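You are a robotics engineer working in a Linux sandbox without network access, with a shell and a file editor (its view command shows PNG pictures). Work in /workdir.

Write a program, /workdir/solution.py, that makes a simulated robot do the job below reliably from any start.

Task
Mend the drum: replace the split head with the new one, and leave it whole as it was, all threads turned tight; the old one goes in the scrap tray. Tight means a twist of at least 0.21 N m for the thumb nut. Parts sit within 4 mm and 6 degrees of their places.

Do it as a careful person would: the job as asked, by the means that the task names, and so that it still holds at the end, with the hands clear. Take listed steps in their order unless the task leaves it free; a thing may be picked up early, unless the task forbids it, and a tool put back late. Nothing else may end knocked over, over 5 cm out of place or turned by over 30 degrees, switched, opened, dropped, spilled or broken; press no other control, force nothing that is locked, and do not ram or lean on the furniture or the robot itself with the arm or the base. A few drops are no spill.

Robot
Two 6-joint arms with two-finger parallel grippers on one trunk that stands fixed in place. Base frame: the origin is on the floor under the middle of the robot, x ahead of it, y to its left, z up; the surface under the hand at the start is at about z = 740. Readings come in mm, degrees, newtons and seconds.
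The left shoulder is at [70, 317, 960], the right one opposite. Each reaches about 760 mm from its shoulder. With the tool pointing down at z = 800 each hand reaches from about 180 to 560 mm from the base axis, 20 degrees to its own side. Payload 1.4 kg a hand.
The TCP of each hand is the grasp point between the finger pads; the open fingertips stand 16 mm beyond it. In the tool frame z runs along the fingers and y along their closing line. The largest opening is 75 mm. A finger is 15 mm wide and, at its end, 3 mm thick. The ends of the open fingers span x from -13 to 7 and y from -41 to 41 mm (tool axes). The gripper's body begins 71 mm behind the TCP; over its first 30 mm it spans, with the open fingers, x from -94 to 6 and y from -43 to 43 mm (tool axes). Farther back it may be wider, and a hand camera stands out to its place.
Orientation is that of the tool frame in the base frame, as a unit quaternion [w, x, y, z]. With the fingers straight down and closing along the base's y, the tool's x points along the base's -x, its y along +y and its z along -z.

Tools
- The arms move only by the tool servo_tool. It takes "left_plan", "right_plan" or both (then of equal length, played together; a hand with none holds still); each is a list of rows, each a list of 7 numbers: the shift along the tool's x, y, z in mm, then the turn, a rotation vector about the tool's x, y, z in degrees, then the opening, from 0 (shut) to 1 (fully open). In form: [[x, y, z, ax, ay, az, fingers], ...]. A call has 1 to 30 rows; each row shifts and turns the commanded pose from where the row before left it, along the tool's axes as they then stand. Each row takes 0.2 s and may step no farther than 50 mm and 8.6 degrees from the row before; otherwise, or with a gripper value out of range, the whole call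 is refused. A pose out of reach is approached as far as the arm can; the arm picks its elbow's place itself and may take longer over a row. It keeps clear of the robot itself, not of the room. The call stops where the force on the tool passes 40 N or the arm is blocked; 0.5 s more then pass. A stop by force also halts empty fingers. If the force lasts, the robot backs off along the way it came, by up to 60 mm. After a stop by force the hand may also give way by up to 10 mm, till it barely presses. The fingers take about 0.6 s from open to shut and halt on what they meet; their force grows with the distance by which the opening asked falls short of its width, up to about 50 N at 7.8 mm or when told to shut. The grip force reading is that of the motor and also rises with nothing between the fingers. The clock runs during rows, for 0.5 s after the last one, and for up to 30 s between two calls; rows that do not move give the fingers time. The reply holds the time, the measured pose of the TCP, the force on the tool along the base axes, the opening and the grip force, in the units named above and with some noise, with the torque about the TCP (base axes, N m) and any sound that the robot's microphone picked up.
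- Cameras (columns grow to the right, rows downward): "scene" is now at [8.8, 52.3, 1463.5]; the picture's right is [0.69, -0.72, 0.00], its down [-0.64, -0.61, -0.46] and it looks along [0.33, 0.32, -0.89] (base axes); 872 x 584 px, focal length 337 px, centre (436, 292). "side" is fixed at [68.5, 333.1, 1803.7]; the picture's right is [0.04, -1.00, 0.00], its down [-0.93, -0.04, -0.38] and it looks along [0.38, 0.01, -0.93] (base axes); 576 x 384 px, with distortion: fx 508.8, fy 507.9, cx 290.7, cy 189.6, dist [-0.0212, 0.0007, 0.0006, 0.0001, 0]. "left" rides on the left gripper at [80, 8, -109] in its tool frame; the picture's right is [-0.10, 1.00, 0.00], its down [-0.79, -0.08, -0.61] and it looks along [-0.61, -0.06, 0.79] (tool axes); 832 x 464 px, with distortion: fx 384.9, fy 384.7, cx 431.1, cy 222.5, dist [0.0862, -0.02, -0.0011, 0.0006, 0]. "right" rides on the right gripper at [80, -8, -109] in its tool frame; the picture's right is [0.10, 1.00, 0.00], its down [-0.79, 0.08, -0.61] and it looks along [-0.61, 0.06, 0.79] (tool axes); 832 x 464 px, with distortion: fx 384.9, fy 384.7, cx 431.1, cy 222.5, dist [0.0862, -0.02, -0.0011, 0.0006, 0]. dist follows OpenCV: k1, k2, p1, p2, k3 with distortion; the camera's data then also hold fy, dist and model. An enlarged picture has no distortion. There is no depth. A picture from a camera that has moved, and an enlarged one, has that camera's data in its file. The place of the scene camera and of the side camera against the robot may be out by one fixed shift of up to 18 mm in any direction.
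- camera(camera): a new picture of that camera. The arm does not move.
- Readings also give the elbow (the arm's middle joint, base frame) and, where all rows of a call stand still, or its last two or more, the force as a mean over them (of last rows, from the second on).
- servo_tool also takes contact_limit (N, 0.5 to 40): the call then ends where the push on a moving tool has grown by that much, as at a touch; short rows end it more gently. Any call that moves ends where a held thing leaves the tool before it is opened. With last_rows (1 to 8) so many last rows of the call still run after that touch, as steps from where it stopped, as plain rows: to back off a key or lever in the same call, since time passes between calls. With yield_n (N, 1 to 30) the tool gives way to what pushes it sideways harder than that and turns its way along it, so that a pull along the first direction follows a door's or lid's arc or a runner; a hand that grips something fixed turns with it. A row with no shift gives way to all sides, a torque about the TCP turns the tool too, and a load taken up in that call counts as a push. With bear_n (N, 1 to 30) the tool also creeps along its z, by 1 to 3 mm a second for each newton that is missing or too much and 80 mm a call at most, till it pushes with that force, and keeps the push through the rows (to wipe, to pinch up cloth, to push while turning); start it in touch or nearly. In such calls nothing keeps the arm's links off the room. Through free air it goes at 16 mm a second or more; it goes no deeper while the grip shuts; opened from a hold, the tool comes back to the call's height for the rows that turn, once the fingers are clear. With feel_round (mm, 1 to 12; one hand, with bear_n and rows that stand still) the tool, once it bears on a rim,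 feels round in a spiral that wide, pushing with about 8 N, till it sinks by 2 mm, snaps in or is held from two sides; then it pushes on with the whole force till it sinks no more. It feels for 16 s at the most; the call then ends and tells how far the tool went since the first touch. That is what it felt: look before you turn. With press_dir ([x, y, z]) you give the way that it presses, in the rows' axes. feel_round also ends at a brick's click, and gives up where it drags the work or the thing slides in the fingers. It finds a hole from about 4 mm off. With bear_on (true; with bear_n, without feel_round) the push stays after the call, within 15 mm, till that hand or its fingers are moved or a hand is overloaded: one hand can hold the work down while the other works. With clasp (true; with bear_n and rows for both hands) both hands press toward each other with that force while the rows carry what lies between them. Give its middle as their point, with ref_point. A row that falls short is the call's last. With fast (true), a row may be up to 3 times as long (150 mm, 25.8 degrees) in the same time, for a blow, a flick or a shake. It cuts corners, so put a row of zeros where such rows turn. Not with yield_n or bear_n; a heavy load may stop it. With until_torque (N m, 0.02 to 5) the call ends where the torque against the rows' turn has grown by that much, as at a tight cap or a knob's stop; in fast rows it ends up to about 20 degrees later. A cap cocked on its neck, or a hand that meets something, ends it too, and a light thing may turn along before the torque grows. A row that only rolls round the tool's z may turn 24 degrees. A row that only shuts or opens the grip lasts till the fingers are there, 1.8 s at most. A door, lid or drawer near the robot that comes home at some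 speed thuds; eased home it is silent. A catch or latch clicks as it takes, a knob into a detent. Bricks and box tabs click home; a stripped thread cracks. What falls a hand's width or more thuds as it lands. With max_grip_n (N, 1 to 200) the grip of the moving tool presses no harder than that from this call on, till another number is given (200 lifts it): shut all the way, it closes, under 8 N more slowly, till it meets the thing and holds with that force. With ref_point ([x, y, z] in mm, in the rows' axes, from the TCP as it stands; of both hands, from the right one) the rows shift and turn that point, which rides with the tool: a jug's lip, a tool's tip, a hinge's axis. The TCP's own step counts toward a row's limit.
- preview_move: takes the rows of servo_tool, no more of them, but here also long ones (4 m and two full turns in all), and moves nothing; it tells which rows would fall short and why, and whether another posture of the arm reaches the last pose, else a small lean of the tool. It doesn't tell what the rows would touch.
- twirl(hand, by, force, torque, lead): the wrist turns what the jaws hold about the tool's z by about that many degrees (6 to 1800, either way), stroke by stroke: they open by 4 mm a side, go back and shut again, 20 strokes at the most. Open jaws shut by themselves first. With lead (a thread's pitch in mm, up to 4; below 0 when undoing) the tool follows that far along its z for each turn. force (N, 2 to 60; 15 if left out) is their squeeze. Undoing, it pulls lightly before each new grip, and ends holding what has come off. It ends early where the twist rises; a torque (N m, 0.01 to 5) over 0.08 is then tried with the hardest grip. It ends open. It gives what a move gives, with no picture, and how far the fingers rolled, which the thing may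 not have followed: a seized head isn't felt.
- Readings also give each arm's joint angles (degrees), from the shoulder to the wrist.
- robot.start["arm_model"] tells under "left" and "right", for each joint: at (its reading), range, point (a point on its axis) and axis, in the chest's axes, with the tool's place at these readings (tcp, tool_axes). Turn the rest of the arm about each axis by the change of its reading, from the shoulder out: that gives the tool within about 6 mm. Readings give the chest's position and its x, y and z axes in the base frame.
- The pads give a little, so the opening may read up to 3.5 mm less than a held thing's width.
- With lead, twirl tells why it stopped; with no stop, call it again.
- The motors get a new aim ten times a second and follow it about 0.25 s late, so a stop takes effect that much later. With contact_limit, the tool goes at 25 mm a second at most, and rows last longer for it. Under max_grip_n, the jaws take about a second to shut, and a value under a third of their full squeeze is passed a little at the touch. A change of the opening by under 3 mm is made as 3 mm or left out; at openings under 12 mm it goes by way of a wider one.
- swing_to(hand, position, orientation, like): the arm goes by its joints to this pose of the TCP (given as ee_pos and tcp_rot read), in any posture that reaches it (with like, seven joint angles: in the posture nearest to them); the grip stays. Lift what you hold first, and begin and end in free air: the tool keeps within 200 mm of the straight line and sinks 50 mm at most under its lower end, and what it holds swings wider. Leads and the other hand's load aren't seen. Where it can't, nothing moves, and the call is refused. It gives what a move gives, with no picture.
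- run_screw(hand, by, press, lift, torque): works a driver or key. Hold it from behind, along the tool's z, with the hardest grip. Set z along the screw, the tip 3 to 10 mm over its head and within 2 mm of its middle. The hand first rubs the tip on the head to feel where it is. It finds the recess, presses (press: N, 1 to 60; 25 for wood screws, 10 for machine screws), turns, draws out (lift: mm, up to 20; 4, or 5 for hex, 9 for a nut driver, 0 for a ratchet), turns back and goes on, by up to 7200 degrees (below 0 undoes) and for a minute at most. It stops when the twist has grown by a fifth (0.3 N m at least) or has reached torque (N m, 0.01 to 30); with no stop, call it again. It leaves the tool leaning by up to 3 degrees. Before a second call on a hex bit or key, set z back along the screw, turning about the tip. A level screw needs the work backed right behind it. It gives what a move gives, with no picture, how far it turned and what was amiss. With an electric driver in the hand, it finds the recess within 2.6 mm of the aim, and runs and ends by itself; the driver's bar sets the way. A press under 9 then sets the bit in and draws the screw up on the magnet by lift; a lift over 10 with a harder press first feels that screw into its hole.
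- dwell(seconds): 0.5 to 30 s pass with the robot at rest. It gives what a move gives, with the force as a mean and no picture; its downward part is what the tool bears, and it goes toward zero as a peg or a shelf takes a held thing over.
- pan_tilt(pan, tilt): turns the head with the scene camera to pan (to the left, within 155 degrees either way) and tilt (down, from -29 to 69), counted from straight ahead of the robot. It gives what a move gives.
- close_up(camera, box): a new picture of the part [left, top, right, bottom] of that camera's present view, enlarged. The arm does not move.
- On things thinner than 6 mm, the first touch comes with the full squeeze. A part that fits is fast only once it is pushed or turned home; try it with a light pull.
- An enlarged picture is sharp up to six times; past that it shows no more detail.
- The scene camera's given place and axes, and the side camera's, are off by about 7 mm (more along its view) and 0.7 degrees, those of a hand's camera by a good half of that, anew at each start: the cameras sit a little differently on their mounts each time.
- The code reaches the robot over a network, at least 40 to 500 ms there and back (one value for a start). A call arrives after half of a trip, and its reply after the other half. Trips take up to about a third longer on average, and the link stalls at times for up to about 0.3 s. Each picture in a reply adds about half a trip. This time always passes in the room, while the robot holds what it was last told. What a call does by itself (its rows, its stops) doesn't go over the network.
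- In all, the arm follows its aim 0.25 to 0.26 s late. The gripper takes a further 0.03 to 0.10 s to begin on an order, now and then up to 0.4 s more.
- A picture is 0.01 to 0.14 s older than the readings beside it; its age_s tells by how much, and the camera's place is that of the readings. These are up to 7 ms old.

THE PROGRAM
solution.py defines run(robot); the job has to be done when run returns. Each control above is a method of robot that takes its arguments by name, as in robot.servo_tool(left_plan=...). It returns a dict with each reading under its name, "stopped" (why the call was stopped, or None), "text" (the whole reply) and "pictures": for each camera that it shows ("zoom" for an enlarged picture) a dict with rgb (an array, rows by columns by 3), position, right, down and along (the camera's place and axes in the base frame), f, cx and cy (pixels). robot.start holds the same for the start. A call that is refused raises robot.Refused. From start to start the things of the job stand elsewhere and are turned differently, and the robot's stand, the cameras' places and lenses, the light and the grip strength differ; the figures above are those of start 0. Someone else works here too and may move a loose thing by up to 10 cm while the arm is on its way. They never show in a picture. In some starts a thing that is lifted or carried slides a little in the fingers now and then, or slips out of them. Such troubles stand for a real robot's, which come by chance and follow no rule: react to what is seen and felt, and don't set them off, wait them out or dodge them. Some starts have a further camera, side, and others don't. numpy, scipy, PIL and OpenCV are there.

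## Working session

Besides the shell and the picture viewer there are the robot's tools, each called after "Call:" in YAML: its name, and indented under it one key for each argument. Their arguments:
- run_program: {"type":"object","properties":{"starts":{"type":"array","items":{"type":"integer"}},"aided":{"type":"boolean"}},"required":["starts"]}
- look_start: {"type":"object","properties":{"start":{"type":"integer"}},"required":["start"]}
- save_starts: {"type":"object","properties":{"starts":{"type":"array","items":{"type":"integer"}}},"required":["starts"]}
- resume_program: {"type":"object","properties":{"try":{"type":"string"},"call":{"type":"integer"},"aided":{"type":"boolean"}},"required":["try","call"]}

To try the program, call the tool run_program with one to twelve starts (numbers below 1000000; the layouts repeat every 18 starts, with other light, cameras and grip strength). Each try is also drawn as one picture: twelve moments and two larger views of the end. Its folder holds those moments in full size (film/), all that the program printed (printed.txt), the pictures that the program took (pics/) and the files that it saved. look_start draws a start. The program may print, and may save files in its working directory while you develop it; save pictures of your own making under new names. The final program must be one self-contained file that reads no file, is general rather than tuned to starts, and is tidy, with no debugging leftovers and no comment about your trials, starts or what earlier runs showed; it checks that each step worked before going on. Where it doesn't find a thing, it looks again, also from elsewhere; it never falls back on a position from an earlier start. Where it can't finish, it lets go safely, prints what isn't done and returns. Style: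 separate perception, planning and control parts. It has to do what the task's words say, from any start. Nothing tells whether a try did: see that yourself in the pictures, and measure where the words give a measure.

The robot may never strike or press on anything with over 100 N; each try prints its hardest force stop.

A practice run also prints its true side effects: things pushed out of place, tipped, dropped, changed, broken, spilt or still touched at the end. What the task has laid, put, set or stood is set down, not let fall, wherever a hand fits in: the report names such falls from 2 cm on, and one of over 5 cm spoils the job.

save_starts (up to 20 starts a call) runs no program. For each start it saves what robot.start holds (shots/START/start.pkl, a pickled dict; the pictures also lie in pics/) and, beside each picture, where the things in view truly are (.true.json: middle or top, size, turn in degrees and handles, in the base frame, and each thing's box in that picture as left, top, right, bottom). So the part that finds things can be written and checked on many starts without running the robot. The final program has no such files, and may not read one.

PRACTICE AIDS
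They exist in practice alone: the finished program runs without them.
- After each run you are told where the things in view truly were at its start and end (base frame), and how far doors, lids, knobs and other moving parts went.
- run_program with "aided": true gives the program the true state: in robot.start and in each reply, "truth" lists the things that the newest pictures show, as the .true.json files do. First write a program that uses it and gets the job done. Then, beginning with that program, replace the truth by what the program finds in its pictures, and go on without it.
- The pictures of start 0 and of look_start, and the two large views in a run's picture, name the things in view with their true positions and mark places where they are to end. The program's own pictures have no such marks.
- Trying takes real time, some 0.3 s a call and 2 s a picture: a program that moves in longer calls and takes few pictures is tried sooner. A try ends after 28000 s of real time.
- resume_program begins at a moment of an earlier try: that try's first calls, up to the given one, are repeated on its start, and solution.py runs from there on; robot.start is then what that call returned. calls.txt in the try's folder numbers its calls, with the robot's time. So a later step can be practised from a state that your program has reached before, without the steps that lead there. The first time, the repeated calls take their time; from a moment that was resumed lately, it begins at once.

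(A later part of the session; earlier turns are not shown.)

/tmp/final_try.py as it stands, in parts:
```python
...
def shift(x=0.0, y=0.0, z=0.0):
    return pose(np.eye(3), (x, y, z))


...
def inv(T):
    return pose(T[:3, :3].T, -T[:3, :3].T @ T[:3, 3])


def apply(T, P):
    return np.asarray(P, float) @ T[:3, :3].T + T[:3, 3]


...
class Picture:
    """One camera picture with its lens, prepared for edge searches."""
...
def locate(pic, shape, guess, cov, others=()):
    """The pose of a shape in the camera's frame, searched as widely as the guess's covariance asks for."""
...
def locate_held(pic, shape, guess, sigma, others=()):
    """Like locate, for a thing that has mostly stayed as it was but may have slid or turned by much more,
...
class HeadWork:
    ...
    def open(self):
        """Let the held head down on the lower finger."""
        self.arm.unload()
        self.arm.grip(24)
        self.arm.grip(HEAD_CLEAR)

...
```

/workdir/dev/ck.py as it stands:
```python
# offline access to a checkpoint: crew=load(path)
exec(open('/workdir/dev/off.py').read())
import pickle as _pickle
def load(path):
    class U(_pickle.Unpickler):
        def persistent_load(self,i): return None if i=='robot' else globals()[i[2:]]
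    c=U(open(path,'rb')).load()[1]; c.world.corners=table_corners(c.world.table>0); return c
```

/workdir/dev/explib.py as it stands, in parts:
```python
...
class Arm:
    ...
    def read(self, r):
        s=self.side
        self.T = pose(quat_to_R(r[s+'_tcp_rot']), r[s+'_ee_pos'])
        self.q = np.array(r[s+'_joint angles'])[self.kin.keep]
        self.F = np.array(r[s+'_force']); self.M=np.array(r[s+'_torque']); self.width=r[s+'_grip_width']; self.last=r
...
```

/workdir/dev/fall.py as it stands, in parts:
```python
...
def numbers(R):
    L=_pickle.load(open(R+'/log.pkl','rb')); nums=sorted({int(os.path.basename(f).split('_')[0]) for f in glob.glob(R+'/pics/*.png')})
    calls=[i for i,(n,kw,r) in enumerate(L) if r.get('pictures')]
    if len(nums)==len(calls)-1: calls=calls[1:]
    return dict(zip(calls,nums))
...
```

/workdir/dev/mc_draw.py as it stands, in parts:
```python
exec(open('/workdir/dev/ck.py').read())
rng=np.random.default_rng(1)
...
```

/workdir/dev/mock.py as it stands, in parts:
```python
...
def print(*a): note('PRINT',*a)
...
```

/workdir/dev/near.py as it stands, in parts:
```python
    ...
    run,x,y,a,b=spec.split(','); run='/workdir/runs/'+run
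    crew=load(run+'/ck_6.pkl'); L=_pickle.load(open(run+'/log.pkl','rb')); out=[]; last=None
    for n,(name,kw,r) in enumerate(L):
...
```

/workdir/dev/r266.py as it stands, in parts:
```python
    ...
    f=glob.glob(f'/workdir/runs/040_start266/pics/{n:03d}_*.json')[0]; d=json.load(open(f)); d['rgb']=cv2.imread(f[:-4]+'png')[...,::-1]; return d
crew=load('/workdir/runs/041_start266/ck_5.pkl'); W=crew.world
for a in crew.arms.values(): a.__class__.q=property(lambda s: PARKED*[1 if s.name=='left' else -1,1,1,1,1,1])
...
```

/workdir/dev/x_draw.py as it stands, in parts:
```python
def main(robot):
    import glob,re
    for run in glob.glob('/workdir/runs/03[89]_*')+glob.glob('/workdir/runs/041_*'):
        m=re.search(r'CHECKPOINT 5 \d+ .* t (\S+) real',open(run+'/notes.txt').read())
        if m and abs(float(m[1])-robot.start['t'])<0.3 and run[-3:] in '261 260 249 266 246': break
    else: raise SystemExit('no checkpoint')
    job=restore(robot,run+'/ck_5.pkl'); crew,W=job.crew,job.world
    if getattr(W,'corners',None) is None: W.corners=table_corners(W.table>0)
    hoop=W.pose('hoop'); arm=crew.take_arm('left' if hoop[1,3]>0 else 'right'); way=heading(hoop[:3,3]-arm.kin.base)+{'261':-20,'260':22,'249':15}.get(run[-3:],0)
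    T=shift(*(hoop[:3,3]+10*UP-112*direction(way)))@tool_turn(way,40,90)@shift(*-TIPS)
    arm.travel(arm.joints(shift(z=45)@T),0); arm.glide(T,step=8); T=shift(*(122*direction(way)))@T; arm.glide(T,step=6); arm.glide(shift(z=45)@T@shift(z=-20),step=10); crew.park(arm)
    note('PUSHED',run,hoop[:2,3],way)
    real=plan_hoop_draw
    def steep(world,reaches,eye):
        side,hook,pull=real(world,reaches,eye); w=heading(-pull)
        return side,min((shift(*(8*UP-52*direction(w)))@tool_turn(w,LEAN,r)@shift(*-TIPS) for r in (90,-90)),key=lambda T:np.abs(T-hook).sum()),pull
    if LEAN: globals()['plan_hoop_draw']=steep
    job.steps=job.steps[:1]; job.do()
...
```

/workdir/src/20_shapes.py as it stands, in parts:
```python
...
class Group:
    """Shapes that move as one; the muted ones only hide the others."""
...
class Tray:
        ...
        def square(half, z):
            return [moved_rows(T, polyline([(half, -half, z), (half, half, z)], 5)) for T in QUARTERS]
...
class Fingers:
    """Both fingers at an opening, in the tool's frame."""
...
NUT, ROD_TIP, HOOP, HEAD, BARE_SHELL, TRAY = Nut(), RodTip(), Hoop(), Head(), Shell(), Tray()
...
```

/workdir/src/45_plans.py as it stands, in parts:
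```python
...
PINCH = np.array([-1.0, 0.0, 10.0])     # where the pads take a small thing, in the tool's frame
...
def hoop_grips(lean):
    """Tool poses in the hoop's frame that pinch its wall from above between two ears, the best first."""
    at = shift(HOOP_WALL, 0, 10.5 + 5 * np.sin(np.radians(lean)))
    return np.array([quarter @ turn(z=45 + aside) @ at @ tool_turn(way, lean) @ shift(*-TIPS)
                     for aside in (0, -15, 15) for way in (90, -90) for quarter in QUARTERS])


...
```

Call:
run_program:
  starts: [276,277,278,279,280,281,282,283,284,285,286,287]

```text
start 276: the program ran to its end; ended at 2082 s after 1192 calls; force stops 0; side effects: none; picture: runs/045_start276/film.png
truly, at the start (base frame, mm): new head middle [684.0, 114.0, 779.0], turned -110.0 degrees; drum hoop middle [417.0, -64.0, 821.0], turned -135.0 degrees; thumb nut middle [417.0, -163.0, 831.0], turned -135.0 degrees; thumb nut middle [516.0, -64.0, 831.0], turned -135.0 degrees; thumb nut middle [417.0, 35.0, 831.0], turned -135.0 degrees; thumb nut middle [318.0, -64.0, 831.0], turned -135.0 degrees; split head middle [417.0, -64.0, 809.0], turned -135.0 degrees; scrap tray top [245.0, -366.0, 744.0], turned -126.0 degrees; scrap tray middle [245.0, -366.0, 755.0], turned -126.0 degrees; small drum shell middle [417.0, -64.0, 783.0], turned -135.0 degrees; leaflet middle [682.0, -374.0, 873.0], turned -136.0 degrees
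truly, at the end (base frame, mm): new head middle [420.0, -53.0, 809.0], turned -178.0 degrees; drum hoop middle [420.0, -54.0, 821.0], turned -143.0 degrees; thumb nut middle [406.0, -152.0, 830.0], turned 154.0 degrees; thumb nut middle [518.0, -69.0, 830.0], turned 64.0 degrees; thumb nut middle [435.0, 44.0, 830.0], turned 108.0 degrees; thumb nut middle [322.0, -40.0, 830.0], turned -47.0 degrees; split head middle [255.0, -341.0, 752.0], turned -142.0 degrees; scrap tray top [245.0, -366.0, 744.0], turned -126.0 degrees; scrap tray middle [245.0, -366.0, 755.0], turned -126.0 degrees
Trying again: stopped in row 1 (right hand): the held thing left the tool; the commanded pose is now the measured one
The drum is mended.

start 277: the program ran to its end; ended at 2724 s after 1250 calls; force stops 0; side effects: none; picture: runs/045_start277/film.png
truly, at the start (base frame, mm): new head middle [754.0, 116.0, 779.0], turned -96.0 degrees; drum hoop middle [417.0, 7.0, 821.0], turned -135.0 degrees; thumb nut middle [417.0, -92.0, 831.0], turned -135.0 degrees; thumb nut middle [516.0, 7.0, 831.0], turned -135.0 degrees; thumb nut middle [417.0, 106.0, 831.0], turned -135.0 degrees; thumb nut middle [318.0, 7.0, 831.0], turned -135.0 degrees; split head middle [417.0, 7.0, 809.0], turned -135.0 degrees; scrap tray top [287.0, -236.0, 744.0], turned -141.0 degrees; scrap tray middle [287.0, -236.0, 755.0], turned -141.0 degrees; small drum shell middle [417.0, 7.0, 783.0], turned -135.0 degrees; leaflet middle [659.0, -284.0, 873.0], turned -136.0 degrees
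truly, at the end (base frame, mm): new head middle [435.0, 0.0, 809.0], turned -177.0 degrees; drum hoop middle [434.0, 0.0, 821.0], turned -146.0 degrees; thumb nut middle [417.0, -97.0, 830.0], turned 142.0 degrees; thumb nut middle [533.0, -18.0, 830.0], turned 125.0 degrees; thumb nut middle [453.0, 98.0, 830.0], turned 150.0 degrees; thumb nut middle [338.0, 18.0, 830.0], turned 112.0 degrees; split head middle [286.0, -266.0, 752.0], turned -170.0 degrees; scrap tray top [287.0, -235.0, 744.0], turned -141.0 degrees; scrap tray middle [287.0, -235.0, 755.0], turned -141.0 degrees
The drum is mended.

start 278: the program ran to its end; ended at 2812 s after 1228 calls; force stops 0; side effects: none; picture: runs/045_start278/film.png
truly, at the start (base frame, mm): new head middle [646.0, 100.0, 779.0], turned -155.0 degrees; drum hoop middle [417.0, 7.0, 821.0], turned -135.0 degrees; thumb nut middle [417.0, -92.0, 831.0], turned -135.0 degrees; thumb nut middle [516.0, 7.0, 831.0], turned -135.0 degrees; thumb nut middle [417.0, 106.0, 831.0], turned -135.0 degrees; thumb nut middle [318.0, 7.0, 831.0], turned -135.0 degrees; split head middle [417.0, 7.0, 809.0], turned -135.0 degrees; scrap tray top [273.0, -305.0, 744.0], turned -126.0 degrees; small drum shell middle [417.0, 7.0, 783.0], turned -135.0 degrees; scrap tray middle [273.0, -305.0, 755.0], turned -126.0 degrees
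truly, at the end (base frame, mm): new head middle [421.0, 18.0, 809.0], turned 169.0 degrees; drum hoop middle [421.0, 17.0, 821.0], turned -138.0 degrees; thumb nut middle [413.0, -80.0, 830.0], turned 99.0 degrees; thumb nut middle [518.0, 13.0, 830.0], turned 80.0 degrees; thumb nut middle [425.0, 117.0, 830.0], turned 0.0 degrees; thumb nut middle [320.0, 24.0, 830.0], turned 112.0 degrees; split head middle [276.0, -336.0, 752.0], turned -161.0 degrees; scrap tray top [273.0, -304.0, 744.0], turned -126.0 degrees; scrap tray middle [273.0, -304.0, 755.0], turned -126.0 degrees
The drum is mended.

start 279: the program ran to its end; ended at 2502 s after 1234 calls; force stops 0; side effects: none; picture: runs/045_start279/film.png
truly, at the start (base frame, mm): new head middle [655.0, 129.0, 779.0], turned -139.0 degrees; drum hoop middle [417.0, 7.0, 821.0], turned -135.0 degrees; thumb nut middle [417.0, -92.0, 831.0], turned -135.0 degrees; thumb nut middle [516.0, 7.0, 831.0], turned -135.0 degrees; thumb nut middle [417.0, 106.0, 831.0], turned -135.0 degrees; thumb nut middle [318.0, 7.0, 831.0], turned -135.0 degrees; split head middle [417.0, 7.0, 809.0], turned -135.0 degrees; scrap tray top [264.0, -261.0, 744.0], turned -105.0 degrees; small drum shell middle [417.0, 7.0, 783.0], turned -135.0 degrees; scrap tray middle [264.0, -261.0, 755.0], turned -105.0 degrees; leaflet middle [674.0, -283.0, 873.0], turned -131.0 degrees
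truly, at the end (base frame, mm): new head middle [411.0, 19.0, 809.0], turned 177.0 degrees; drum hoop middle [410.0, 19.0, 821.0], turned -135.0 degrees; thumb nut middle [412.0, -80.0, 830.0], turned -153.0 degrees; thumb nut middle [511.0, 19.0, 830.0], turned 156.0 degrees; thumb nut middle [412.0, 118.0, 830.0], turned 142.0 degrees; thumb nut middle [313.0, 19.0, 830.0], turned -151.0 degrees; split head middle [245.0, -280.0, 752.0], turned 176.0 degrees; scrap tray top [264.0, -261.0, 744.0], turned -105.0 degrees; scrap tray middle [264.0, -261.0, 755.0], turned -105.0 degrees
The drum is mended.

start 280: the program ran to its end; ended at 2597 s after 1264 calls; force stops 0; side effects: none; picture: runs/045_start280/film.png
truly, at the start (base frame, mm): new head middle [698.0, 212.0, 779.0], turned -156.0 degrees; drum hoop middle [417.0, 7.0, 821.0], turned -135.0 degrees; thumb nut middle [417.0, -92.0, 831.0], turned -135.0 degrees; thumb nut middle [516.0, 7.0, 831.0], turned -135.0 degrees; thumb nut middle [417.0, 106.0, 831.0], turned -135.0 degrees; thumb nut middle [318.0, 7.0, 831.0], turned -135.0 degrees; split head middle [417.0, 7.0, 809.0], turned -135.0 degrees; scrap tray top [242.0, -243.0, 744.0], turned -150.0 degrees; small drum shell middle [417.0, 7.0, 783.0], turned -135.0 degrees; scrap tray middle [242.0, -243.0, 755.0], turned -150.0 degrees
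truly, at the end (base frame, mm): new head middle [410.0, 19.0, 809.0], turned 163.0 degrees; drum hoop middle [411.0, 19.0, 821.0], turned -140.0 degrees; thumb nut middle [400.0, -81.0, 830.0], turned 170.0 degrees; thumb nut middle [508.0, 8.0, 830.0], turned 52.0 degrees; thumb nut middle [418.0, 116.0, 830.0], turned 132.0 degrees; thumb nut middle [310.0, 26.0, 830.0], turned -123.0 degrees; split head middle [235.0, -277.0, 752.0], turned -167.0 degrees; scrap tray top [242.0, -243.0, 744.0], turned -150.0 degrees; scrap tray middle [242.0, -243.0, 755.0], turned -150.0 degrees
The drum is mended.

start 281: the program ran to its end; ended at 2215 s after 1233 calls; force stops 0; side effects: none; picture: runs/045_start281/film.png
truly, at the start (base frame, mm): new head middle [694.0, 165.0, 779.0], turned -107.0 degrees; drum hoop middle [417.0, 7.0, 821.0], turned -135.0 degrees; thumb nut middle [417.0, -92.0, 831.0], turned -135.0 degrees; thumb nut middle [516.0, 7.0, 831.0], turned -135.0 degrees; thumb nut middle [417.0, 106.0, 831.0], turned -135.0 degrees; thumb nut middle [318.0, 7.0, 831.0], turned -135.0 degrees; split head middle [417.0, 7.0, 809.0], turned -135.0 degrees; scrap tray top [313.0, -302.0, 744.0], turned -128.0 degrees; small drum shell middle [417.0, 7.0, 783.0], turned -135.0 degrees; scrap tray middle [313.0, -302.0, 755.0], turned -128.0 degrees
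truly, at the end (base frame, mm): new head middle [408.0, 13.0, 809.0], turned -169.0 degrees; drum hoop middle [407.0, 13.0, 821.0], turned -152.0 degrees; thumb nut middle [380.0, -83.0, 830.0], turned 155.0 degrees; thumb nut middle [503.0, -16.0, 830.0], turned 134.0 degrees; thumb nut middle [437.0, 107.0, 830.0], turned 73.0 degrees; thumb nut middle [314.0, 41.0, 830.0], turned 103.0 degrees; split head middle [309.0, -330.0, 752.0], turned -162.0 degrees; scrap tray top [313.0, -302.0, 744.0], turned -128.0 degrees; scrap tray middle [313.0, -302.0, 755.0], turned -128.0 degrees
Trying again: the third nut is not seen where it was
The drum is mended.

start 282: the program ran to its end; ended at 2508 s after 1282 calls; force stops 0; side effects: none; picture: runs/045_start282/film.png
truly, at the start (base frame, mm): new head middle [703.0, 87.0, 779.0], turned -151.0 degrees; drum hoop middle [417.0, 7.0, 821.0], turned -135.0 degrees; thumb nut middle [417.0, -92.0, 831.0], turned -135.0 degrees; thumb nut middle [516.0, 7.0, 831.0], turned -135.0 degrees; thumb nut middle [417.0, 106.0, 831.0], turned -135.0 degrees; thumb nut middle [318.0, 7.0, 831.0], turned -135.0 degrees; split head middle [417.0, 7.0, 809.0], turned -135.0 degrees; scrap tray top [247.0, -248.0, 744.0], turned -139.0 degrees; scrap tray middle [247.0, -248.0, 755.0], turned -139.0 degrees; small drum shell middle [417.0, 7.0, 783.0], turned -135.0 degrees; leaflet middle [592.0, -331.0, 873.0], turned -134.0 degrees
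truly, at the end (base frame, mm): new head middle [428.0, 1.0, 809.0], turned 175.0 degrees; drum hoop middle [427.0, 1.0, 821.0], turned -139.0 degrees; thumb nut middle [422.0, -97.0, 830.0], turned 170.0 degrees; thumb nut middle [528.0, -5.0, 830.0], turned 81.0 degrees; thumb nut middle [436.0, 101.0, 830.0], turned 84.0 degrees; thumb nut middle [330.0, 9.0, 830.0], turned 5.0 degrees; split head middle [241.0, -276.0, 752.0], turned -172.0 degrees; scrap tray top [247.0, -248.0, 744.0], turned -139.0 degrees; scrap tray middle [247.0, -248.0, 755.0], turned -139.0 degrees
Trying again: the third nut is not seen where it was
The drum is mended.

start 283: the program ran to its end; ended at 2196 s after 1233 calls; force stops 0; side effects: none; picture: runs/045_start283/film.png
truly, at the start (base frame, mm): new head middle [722.0, 194.0, 779.0], turned -140.0 degrees; drum hoop middle [417.0, 7.0, 821.0], turned -135.0 degrees; thumb nut middle [417.0, -92.0, 831.0], turned -135.0 degrees; thumb nut middle [516.0, 7.0, 831.0], turned -135.0 degrees; thumb nut middle [417.0, 106.0, 831.0], turned -135.0 degrees; thumb nut middle [318.0, 7.0, 831.0], turned -135.0 degrees; split head middle [417.0, 7.0, 809.0], turned -135.0 degrees; scrap tray top [225.0, -284.0, 744.0], turned -132.0 degrees; small drum shell middle [417.0, 7.0, 783.0], turned -135.0 degrees; scrap tray middle [225.0, -284.0, 755.0], turned -132.0 degrees; leaflet middle [708.0, -251.0, 873.0], turned -131.0 degrees
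truly, at the end (base frame, mm): new head middle [415.0, 4.0, 809.0], turned -164.0 degrees; drum hoop middle [416.0, 3.0, 821.0], turned -141.0 degrees; thumb nut middle [405.0, -93.0, 830.0], turned -177.0 degrees; thumb nut middle [514.0, -6.0, 830.0], turned 128.0 degrees; thumb nut middle [426.0, 103.0, 830.0], turned -24.0 degrees; thumb nut middle [317.0, 16.0, 830.0], turned -162.0 degrees; split head middle [230.0, -312.0, 752.0], turned -173.0 degrees; scrap tray top [225.0, -284.0, 744.0], turned -132.0 degrees; scrap tray middle [225.0, -284.0, 755.0], turned -132.0 degrees
The drum is mended.

start 284: the program ran to its end; ended at 1285 s after 622 calls; force stops 0; side effects: wd hoop is still touched; wd head is still touched; picture: runs/045_start284/film.png
truly, at the start (base frame, mm): new head middle [648.0, 164.0, 779.0], turned -116.0 degrees; drum hoop middle [417.0, 7.0, 821.0], turned -135.0 degrees; thumb nut middle [417.0, -92.0, 831.0], turned -135.0 degrees; thumb nut middle [516.0, 7.0, 831.0], turned -135.0 degrees; thumb nut middle [417.0, 106.0, 831.0], turned -135.0 degrees; thumb nut middle [318.0, 7.0, 831.0], turned -135.0 degrees; split head middle [417.0, 7.0, 809.0], turned -135.0 degrees; scrap tray top [327.0, -246.0, 744.0], turned -127.0 degrees; small drum shell middle [417.0, 7.0, 783.0], turned -135.0 degrees; scrap tray middle [327.0, -246.0, 755.0], turned -127.0 degrees; leaflet middle [609.0, -318.0, 873.0], turned -136.0 degrees
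truly, at the end (base frame, mm): new head middle [228.0, -511.0, 1028.0], turned -162.0 degrees; drum hoop middle [225.0, -506.0, 1041.0], turned -175.0 degrees; thumb nut middle [479.0, -142.0, 758.0], turned -118.0 degrees; thumb nut middle [600.0, -49.0, 758.0], turned -104.0 degrees; thumb nut middle [494.0, 142.0, 758.0], turned -65.0 degrees; thumb nut middle [431.0, 179.0, 758.0], turned -103.0 degrees; split head middle [324.0, -276.0, 752.0], turned -163.0 degrees; scrap tray top [327.0, -246.0, 744.0], turned -127.0 degrees
Trying again: the hoop is not seen on its seat
Stopped because the hoop is not found any more. Not done: put the hoop back, put the thumb nuts back, tighten the thumb nuts, leave the drum in its place, see that all is in its place.

start 285: the program ran to its end; ended at 2421 s after 1377 calls; force stops 0; side effects: none; picture: runs/045_start285/film.png
truly, at the start (base frame, mm): new head middle [669.0, 97.0, 779.0], turned -127.0 degrees; drum hoop middle [417.0, 7.0, 821.0], turned -135.0 degrees; thumb nut middle [417.0, -92.0, 831.0], turned -135.0 degrees; thumb nut middle [516.0, 7.0, 831.0], turned -135.0 degrees; thumb nut middle [417.0, 106.0, 831.0], turned -135.0 degrees; thumb nut middle [318.0, 7.0, 831.0], turned -135.0 degrees; split head middle [417.0, 7.0, 809.0], turned -135.0 degrees; scrap tray top [249.0, -262.0, 744.0], turned -125.0 degrees; scrap tray middle [249.0, -262.0, 755.0], turned -125.0 degrees; small drum shell middle [417.0, 7.0, 783.0], turned -135.0 degrees
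truly, at the end (base frame, mm): new head middle [421.0, 23.0, 809.0], turned -175.0 degrees; drum hoop middle [420.0, 23.0, 821.0], turned -150.0 degrees; thumb nut middle [397.0, -74.0, 830.0], turned -28.0 degrees; thumb nut middle [518.0, -3.0, 830.0], turned 138.0 degrees; thumb nut middle [447.0, 118.0, 830.0], turned 102.0 degrees; thumb nut middle [326.0, 47.0, 830.0], turned 24.0 degrees; split head middle [237.0, -286.0, 752.0], turned 174.0 degrees; scrap tray top [249.0, -262.0, 744.0], turned -125.0 degrees; scrap tray middle [249.0, -262.0, 755.0], turned -125.0 degrees
Trying again: the fourth nut is not seen where it was
The drum is mended.

start 286: the program ran to its end; ended at 2785 s after 1306 calls; force stops 0; side effects: none; picture: runs/045_start286/film.png
truly, at the start (base frame, mm): new head middle [711.0, 149.0, 779.0], turned -158.0 degrees; drum hoop middle [417.0, 7.0, 821.0], turned -135.0 degrees; thumb nut middle [417.0, -92.0, 831.0], turned -135.0 degrees; thumb nut middle [516.0, 7.0, 831.0], turned -135.0 degrees; thumb nut middle [417.0, 106.0, 831.0], turned -135.0 degrees; thumb nut middle [318.0, 7.0, 831.0], turned -135.0 degrees; split head middle [417.0, 7.0, 809.0], turned -135.0 degrees; scrap tray top [313.0, -261.0, 744.0], turned -133.0 degrees; scrap tray middle [313.0, -261.0, 755.0], turned -133.0 degrees; small drum shell middle [417.0, 7.0, 783.0], turned -135.0 degrees; leaflet middle [668.0, -307.0, 873.0], turned -133.0 degrees
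truly, at the end (base frame, mm): new head middle [429.0, 7.0, 809.0], turned 153.0 degrees; drum hoop middle [430.0, 6.0, 821.0], turned -141.0 degrees; thumb nut middle [418.0, -90.0, 830.0], turned -154.0 degrees; thumb nut middle [527.0, -2.0, 830.0], turned 141.0 degrees; thumb nut middle [439.0, 107.0, 830.0], turned 162.0 degrees; thumb nut middle [330.0, 18.0, 830.0], turned 96.0 degrees; split head middle [315.0, -255.0, 752.0], turned -117.0 degrees; scrap tray top [313.0, -261.0, 744.0], turned -133.0 degrees; scrap tray middle [313.0, -261.0, 755.0], turned -133.0 degrees
The drum is mended.

start 287: the program ran to its end; ended at 2292 s after 1168 calls; force stops 0; side effects: none; picture: runs/045_start287/film.png
truly, at the start (base frame, mm): new head middle [685.0, 50.0, 779.0], turned -103.0 degrees; drum hoop middle [382.0, -99.0, 821.0], turned -135.0 degrees; thumb nut middle [382.0, -198.0, 831.0], turned -135.0 degrees; thumb nut middle [481.0, -99.0, 831.0], turned -135.0 degrees; thumb nut middle [382.0, 0.0, 831.0], turned -135.0 degrees; thumb nut middle [283.0, -99.0, 831.0], turned -135.0 degrees; split head middle [382.0, -99.0, 809.0], turned -135.0 degrees; scrap tray top [230.0, -413.0, 744.0], turned -140.0 degrees; scrap tray middle [230.0, -413.0, 755.0], turned -140.0 degrees; small drum shell middle [382.0, -99.0, 783.0], turned -135.0 degrees; leaflet middle [689.0, -321.0, 873.0], turned -136.0 degrees
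truly, at the end (base frame, mm): new head middle [381.0, -107.0, 809.0], turned -140.0 degrees; drum hoop middle [382.0, -106.0, 821.0], turned -136.0 degrees; thumb nut middle [378.0, -206.0, 830.0], turned 50.0 degrees; thumb nut middle [480.0, -110.0, 830.0], turned 66.0 degrees; thumb nut middle [383.0, -8.0, 830.0], turned 149.0 degrees; thumb nut middle [282.0, -104.0, 830.0], turned -41.0 degrees; split head middle [253.0, -400.0, 752.0], turned -158.0 degrees; scrap tray top [230.0, -413.0, 744.0], turned -140.0 degrees; scrap tray middle [230.0, -413.0, 755.0], turned -140.0 degrees
The drum is mended.
```

```bash
cd /workdir; awk '$1>=505 {printf "%s:%s:%s ", $1,$2,substr($4,1,5)}' runs/045_start284/calls.txt; echo; ls runs/045_start284/pics | grep -v json | tail -62 | tr '\n' ' '
```

```text
505:972.2:swing 506:976.0:servo 507:976.1:camer 508:976.6:camer 509:977.1:close 510:980.1:servo 511:980.3:camer 512:980.7:camer 513:981.2:close 514:983.8:servo 515:985.6:servo 516:986.7:servo 517:987.8:servo 518:989.7:servo 519:992.2:servo 520:994.1:servo 521:995.8:servo 522:996.6:swing 523:1002.6:servo 524:1002.7:close 525:1005.0:swing 526:1008.5:servo 527:1008.7:camer 528:1010.9:servo 529:1014.4:servo 530:1014.6:camer 531:1015.2:close 532:1016.6:swing 533:1025.4:servo 534:1026.3:servo 535:1026.5:camer 536:1027.1:close 537:1030.5:servo 538:1030.7:close 539:1033.0:servo 540:1035.1:servo 541:1035.3:close 542:1037.7:servo 543:1039.7:servo 544:1039.9:close 545:1042.3:servo 546:1044.5:servo 547:1044.6:close 548:1047.5:servo 549:1051.8:servo 550:1052.0:close 551:1055.5:servo 552:1057.5:servo 553:1057.7:close 554:1060.7:servo 555:1065.0:servo 556:1065.2:close 557:1067.1:servo 558:1069.4:servo 559:1070.3:swing 560:1076.1:servo 561:1076.3:close 562:1080.5:swing 563:1087.2:servo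 564:1087.4:camer 565:1090.9:servo 566:1091.8:servo 567:1093.9:servo 568:1094.8:swing 569:1099.9:servo 570:1100.1:close 571:1103.3:pan_t 572:1103.5:close 573:1105.4:pan_t 574:1105.5:close 575:1106.0:close 576:1107.9:pan_t 577:1108.1:close 578:1108.6:close 579:1110.7:pan_t 580:1110.9:close 581:1112.7:pan_t 582:1112.9:close 583:1116.1:swing 584:1122.2:servo 585:1122.4:camer 586:1125.3:swing 587:1130.8:servo 588:1131.0:close 589:1139.2:close 590:1146.2:close 591:1154.3:pan_t 592:1154.5:close 593:1159.8:swing 594:1166.6:servo 595:1167.5:servo 596:1167.7:close 597:1174.4:close 598:1181.4:swing 599:1184.5:servo 600:1184.7:close 601:1191.0:close 602:1197.9:swing 603:1202.6:servo 604:1202.8:close 605:1210.0:close 606:1217.2:swing 607:1223.1:servo 608:1224.0:swing 609:1229.9:servo 610:1230.1:close 611:1237.3:close 612:1244.2:swing 613:1247.3:servo 614:1247.5:close 615:1254.6:close 616:1261.6:swing 617:1266.3:servo 618:1266.5:close 619:1273.4:close 620:1278.5:servo 621:1279.4:swing 622:1285.1:servo 
501_right.png 505_right.png 509_right.png 512_zoom.png 516_left.png 518_left.png 525_left.png 527_zoom.png 530_left.png 531_left.png 541_zoom.png 545_left.png 548_left.png 550_left.png 555_left.png 557_zoom.png 560_left.png 561_left.png 562_zoom.png 564_left.png 565_left.png 566_zoom.png 578_zoom.png 581_right.png 584_right.png 585_zoom.png 589_right.png 590_zoom.png 592_zoom.png 595_zoom.png 598_zoom.png 601_zoom.png 604_zoom.png 608_zoom.png 611_zoom.png 616_zoom.png 619_right.png 625_zoom.png 627_zoom.png 629_zoom.png 630_zoom.png 632_zoom.png 633_zoom.png 635_zoom.png 638_zoom.png 641_right.png 644_zoom.png 645_zoom.png 646_zoom.png 648_zoom.png 652_zoom.png 653_zoom.png 657_zoom.png 658_zoom.png 661_zoom.png 662_zoom.png 667_zoom.png 668_zoom.png 672_zoom.png 673_zoom.png 676_zoom.png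 677_zoom.png 
```

View /workdir/runs/045_start284/film.png

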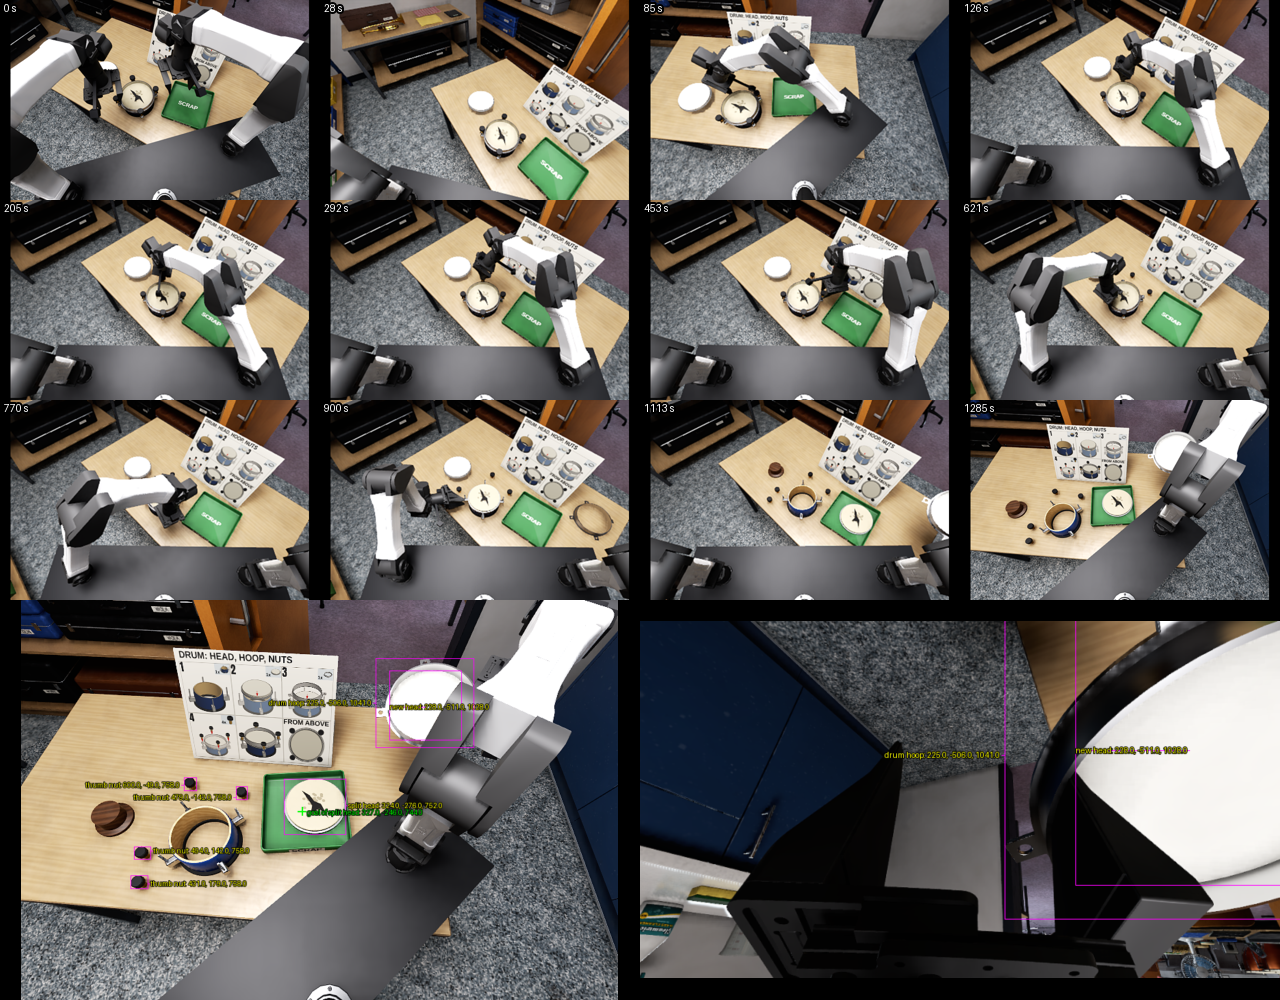

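```bash
cd /workdir && python3 - <<'E'
import cv2, numpy as np
ims=[]
for n in ["584_right","589_right","595_zoom","601_zoom","604_zoom","608_zoom","611_zoom","616_zoom","619_right"]:
    im=cv2.imread(f"runs/045_start284/pics/{n}.png"); im=cv2.resize(im,(640,410)); cv2.putText(im,n,(5,20),0,0.7,(0,0,255),2); ims.append(im)
cv2.imwrite("/tmp/m284.png",np.vstack([np.hstack(ims[i:i+3]) for i in (0,3,6)]))
E
```

```text
(no output)
```

View /tmp/m284.png

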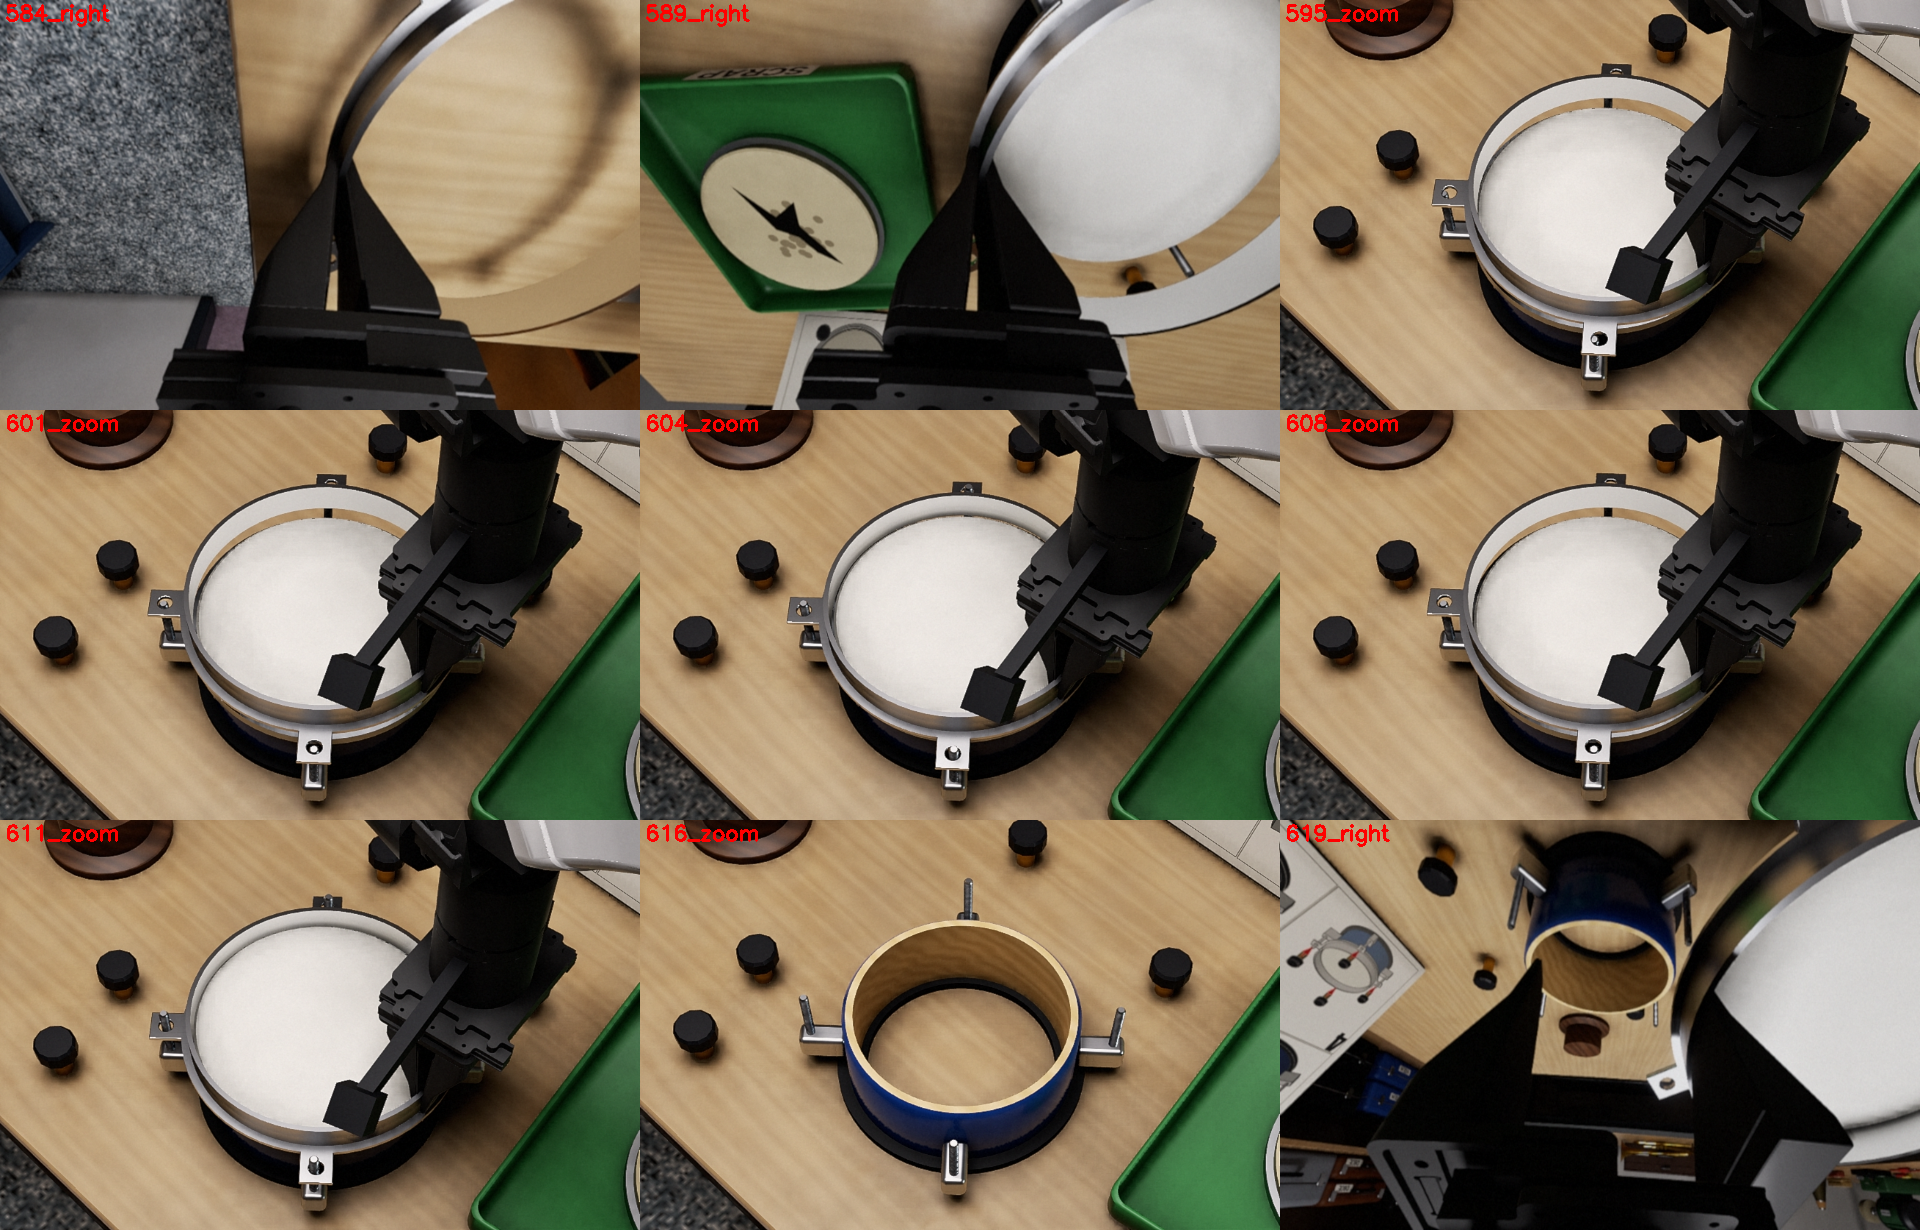

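```bash
cd /workdir && export OMP_NUM_THREADS=1; grep -n "^HEAD_\|^HOOP_\|^NUT_SEAT\|^SHELL_\|^ROD_" src/20_shapes.py; cat > dev/depth.py <<'E'
exec(open('/workdir/dev/ck.py').read())
import json,re
def data(f):
    d=json.load(open(f[:-3]+'json')); d['rgb']=cv2.imread(f)[...,::-1]; return d
def depth(pic,mount,width):
    best=None
    for lean in (0,15,30):
      for g in hoop_grips(lean)[::4]:
        pivot=PINCH; c=Group([(HOOP,shift(*-pivot)@inv(g))]); G=inv(mount)@shift(*pivot)
        f=locate(pic,c,G,np.diag(np.square((3,.5,4,2,3,1.5))))
        if best is None or f.evidence>best[0].evidence: best=f,mount@f.T@shift(*-pivot)@inv(g),lean
    f,L,lean=best
    for k in range(2):
        c=Group([(HOOP,shift(*-PINCH)@L)]); f=locate_held(pic,c,inv(mount)@shift(*PINCH),(3,.5,2,2,3,1.5)); L=mount@f.T@shift(*-PINCH)@L
    return lean,round(f.support,2),apply(inv(L),np.array([(-5,0,16),(6,0,16)]))[:,2].round(1)
if sys.argv[1]=='x':
    c=load('/workdir/runs/041_start266/ck_5.pkl'); a=c.arms['right']
    fs=sorted(glob.glob('/workdir/runs/045_start284/pics/*_right.png'))
    fit=locate(Picture(data(fs[1])),Fingers(75),inv(a.given_mounts[0]),np.diag(np.square([4,4,4,.3,.3,.3]))); print(fs[1],fit.support)
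    for n in (584,589): print(n,depth(Picture(data(f'/workdir/runs/045_start284/pics/{n}_right.png')),inv(fit.T),3))
else:
  for R in sorted(glob.glob('/workdir/runs/03[89]_*')+glob.glob('/workdir/runs/041_*'))[int(sys.argv[1])::2]:
    txt=open(R+'/notes.txt').read()
    if 'CHECKPOINT 6' not in txt: continue
    part=txt[txt.index('CHECKPOINT 5'):txt.index('CHECKPOINT 6')]
    L=_pickle.load(open(R+'/log.pkl','rb')); nums=sorted({int(os.path.basename(f).split('_')[0]) for f in glob.glob(R+'/pics/*.png')})
    calls=[i for i,(n,kw,r) in enumerate(L) if r.get('pictures')]
    if len(nums)==len(calls)-1: calls=calls[1:]
    N=dict(zip(calls,nums)); m=re.findall(r' held hoop # (\d+) .*moved (\[.*?\])',part); f=glob.glob(f'{R}/pics/{N[int(m[-1][0])]:03d}_*.png')[0]
    a=load(R+'/ck_6.pkl').arms[f.split('_')[-1][:-4]]
    print(R[-3:],a.name[0],*depth(Picture(data(f)),a.mount,3),'miss',re.findall(r'settle miss (\[.*?\])',part)[-1],'moved z',[float(x[1].strip('[]').split()[2]) for x in m],'downs',part.count('DOWN'),flush=True)
E
python3 dev/depth.py x; (python3 dev/depth.py 0 > /tmp/a.txt 2>&1 & python3 dev/depth.py 1 > /tmp/b.txt 2>&1; wait); sort -n /tmp/a.txt /tmp/b.txt | sed 's/  */ /g' | cut -c1-130
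```

```text
9:ROD_CIRCLE, ROD_TOP = 99.0, 86.0
10:HEAD_SEAT, HOOP_SEAT, NUT_SEAT = 60.8, 68.8, 71.8       # undersides of the parts above the table
11:SHELL_RADIUS, SHELL_TOP = 76.0, 74.8
12:HEAD_RADIUS, HEAD_HEIGHT = 84.5, 16.0
13:HOOP_WALL, HOOP_HEIGHT, EAR_REACH = 82.6, 24.0, 109.0
/workdir/runs/045_start284/pics/028_right.png 0.8550159741714334
584 (0, 0.34, array([5.4, 5.5]))
589 (0, 0.33, array([5.1, 5.2]))
240 r 0 0.32 [17. 16.8] miss [-0.6 0.23 -0.94] moved z [0.6, -0.7] downs 1
242 l 0 0.37 [10.8 11. ] miss [ 0.46 -3.04 -2.42] moved z [-1.2, -0.3] downs 1
243 l 30 0.41 [15.4 9.9] miss [-3.82 0.59 0.21] moved z [-1.5, -0.6] downs 1
244 r 0 0.4 [7. 7.2] miss [ 3.02 -0.1 0.88] moved z [-1.3, -0.3] downs 1
245 l 30 0.4 [14.1 8.7] miss [-3.33 -1.63 0.32] moved z [-1.5, -0.2] downs 1
246 l 30 0.4 [15.5 9.9] miss [-1.33 -0.64 0.31] moved z [-1.6, -0.4] downs 1
247 l 0 0.32 [5.2 5.2] miss [ 0.58 -0.7 0.42] moved z [-1.8, 0.0] downs 1
248 l 30 0.41 [15.2 9.8] miss [-2.52 -1.42 -1.07] moved z [-1.9, -0.1] downs 1
249 l 0 0.36 [10.1 10.2] miss [-1.05 -1.39 -1.12] moved z [-1.2, -0.0] downs 1
250 l 0 0.43 [9.2 9.4] miss [ 1.85 -0.42 -0.21] moved z [-1.1, -0.2] downs 1
251 r 0 0.33 [11.4 11.3] miss [-1.97 0.95 -2.09] moved z [-0.9, 0.2] downs 1
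252 l 0 0.35 [10.7 10.6] miss [ 0.69 0.08 -2.72] moved z [-1.2, -0.5] downs 1
253 l 0 0.42 [9.5 9.5] miss [ 0.21 -3.47 -0.11] moved z [-0.9, -0.1] downs 1
254 l 0 0.33 [10.2 10.2] miss [-1.27 0.94 -0.62] moved z [0.8, -0.4] downs 1
255 l 0 0.35 [9.8 9.9] miss [0.76 0.69 0.51] moved z [-0.6, -0.5] downs 1
256 r 0 0.39 [6.9 7. ] miss [ 1.96 -0.1 1.22] moved z [-1.5, -0.2] downs 1
257 r 0 0.29 [7.2 7.3] miss [0.74 0.3 0.11] moved z [0.1, 0.4] downs 1
258 r 0 0.34 [15.9 15.8] miss [-0.96 1.19 -0.99] moved z [0.4, 3.6] downs 1
259 l 0 0.37 [9.9 9.9] miss [-1.27 -1.74 -1.09] moved z [-1.4, -0.0] downs 1
260 l 0 0.44 [11.4 11.5] miss [-0.52 -1.47 -1.37] moved z [-0.8, 0.3] downs 1
261 l 30 0.37 [11.5 6.1] miss [-0.89 1.79 0.33] moved z [-3.8, -0.0] downs 1
262 r 0 0.39 [9.5 9.7] miss [ 2.11 -1.67 0.07] moved z [-0.7, -0.1] downs 1
263 r 0 0.36 [6.4 6.5] miss [3.77 0.66 1.87] moved z [-0.7, -0.2] downs 1
266 r 0 0.41 [9.3 9.4] miss [ 0.59 -1.32 0.61] moved z [-0.3, 0.0] downs 1
```

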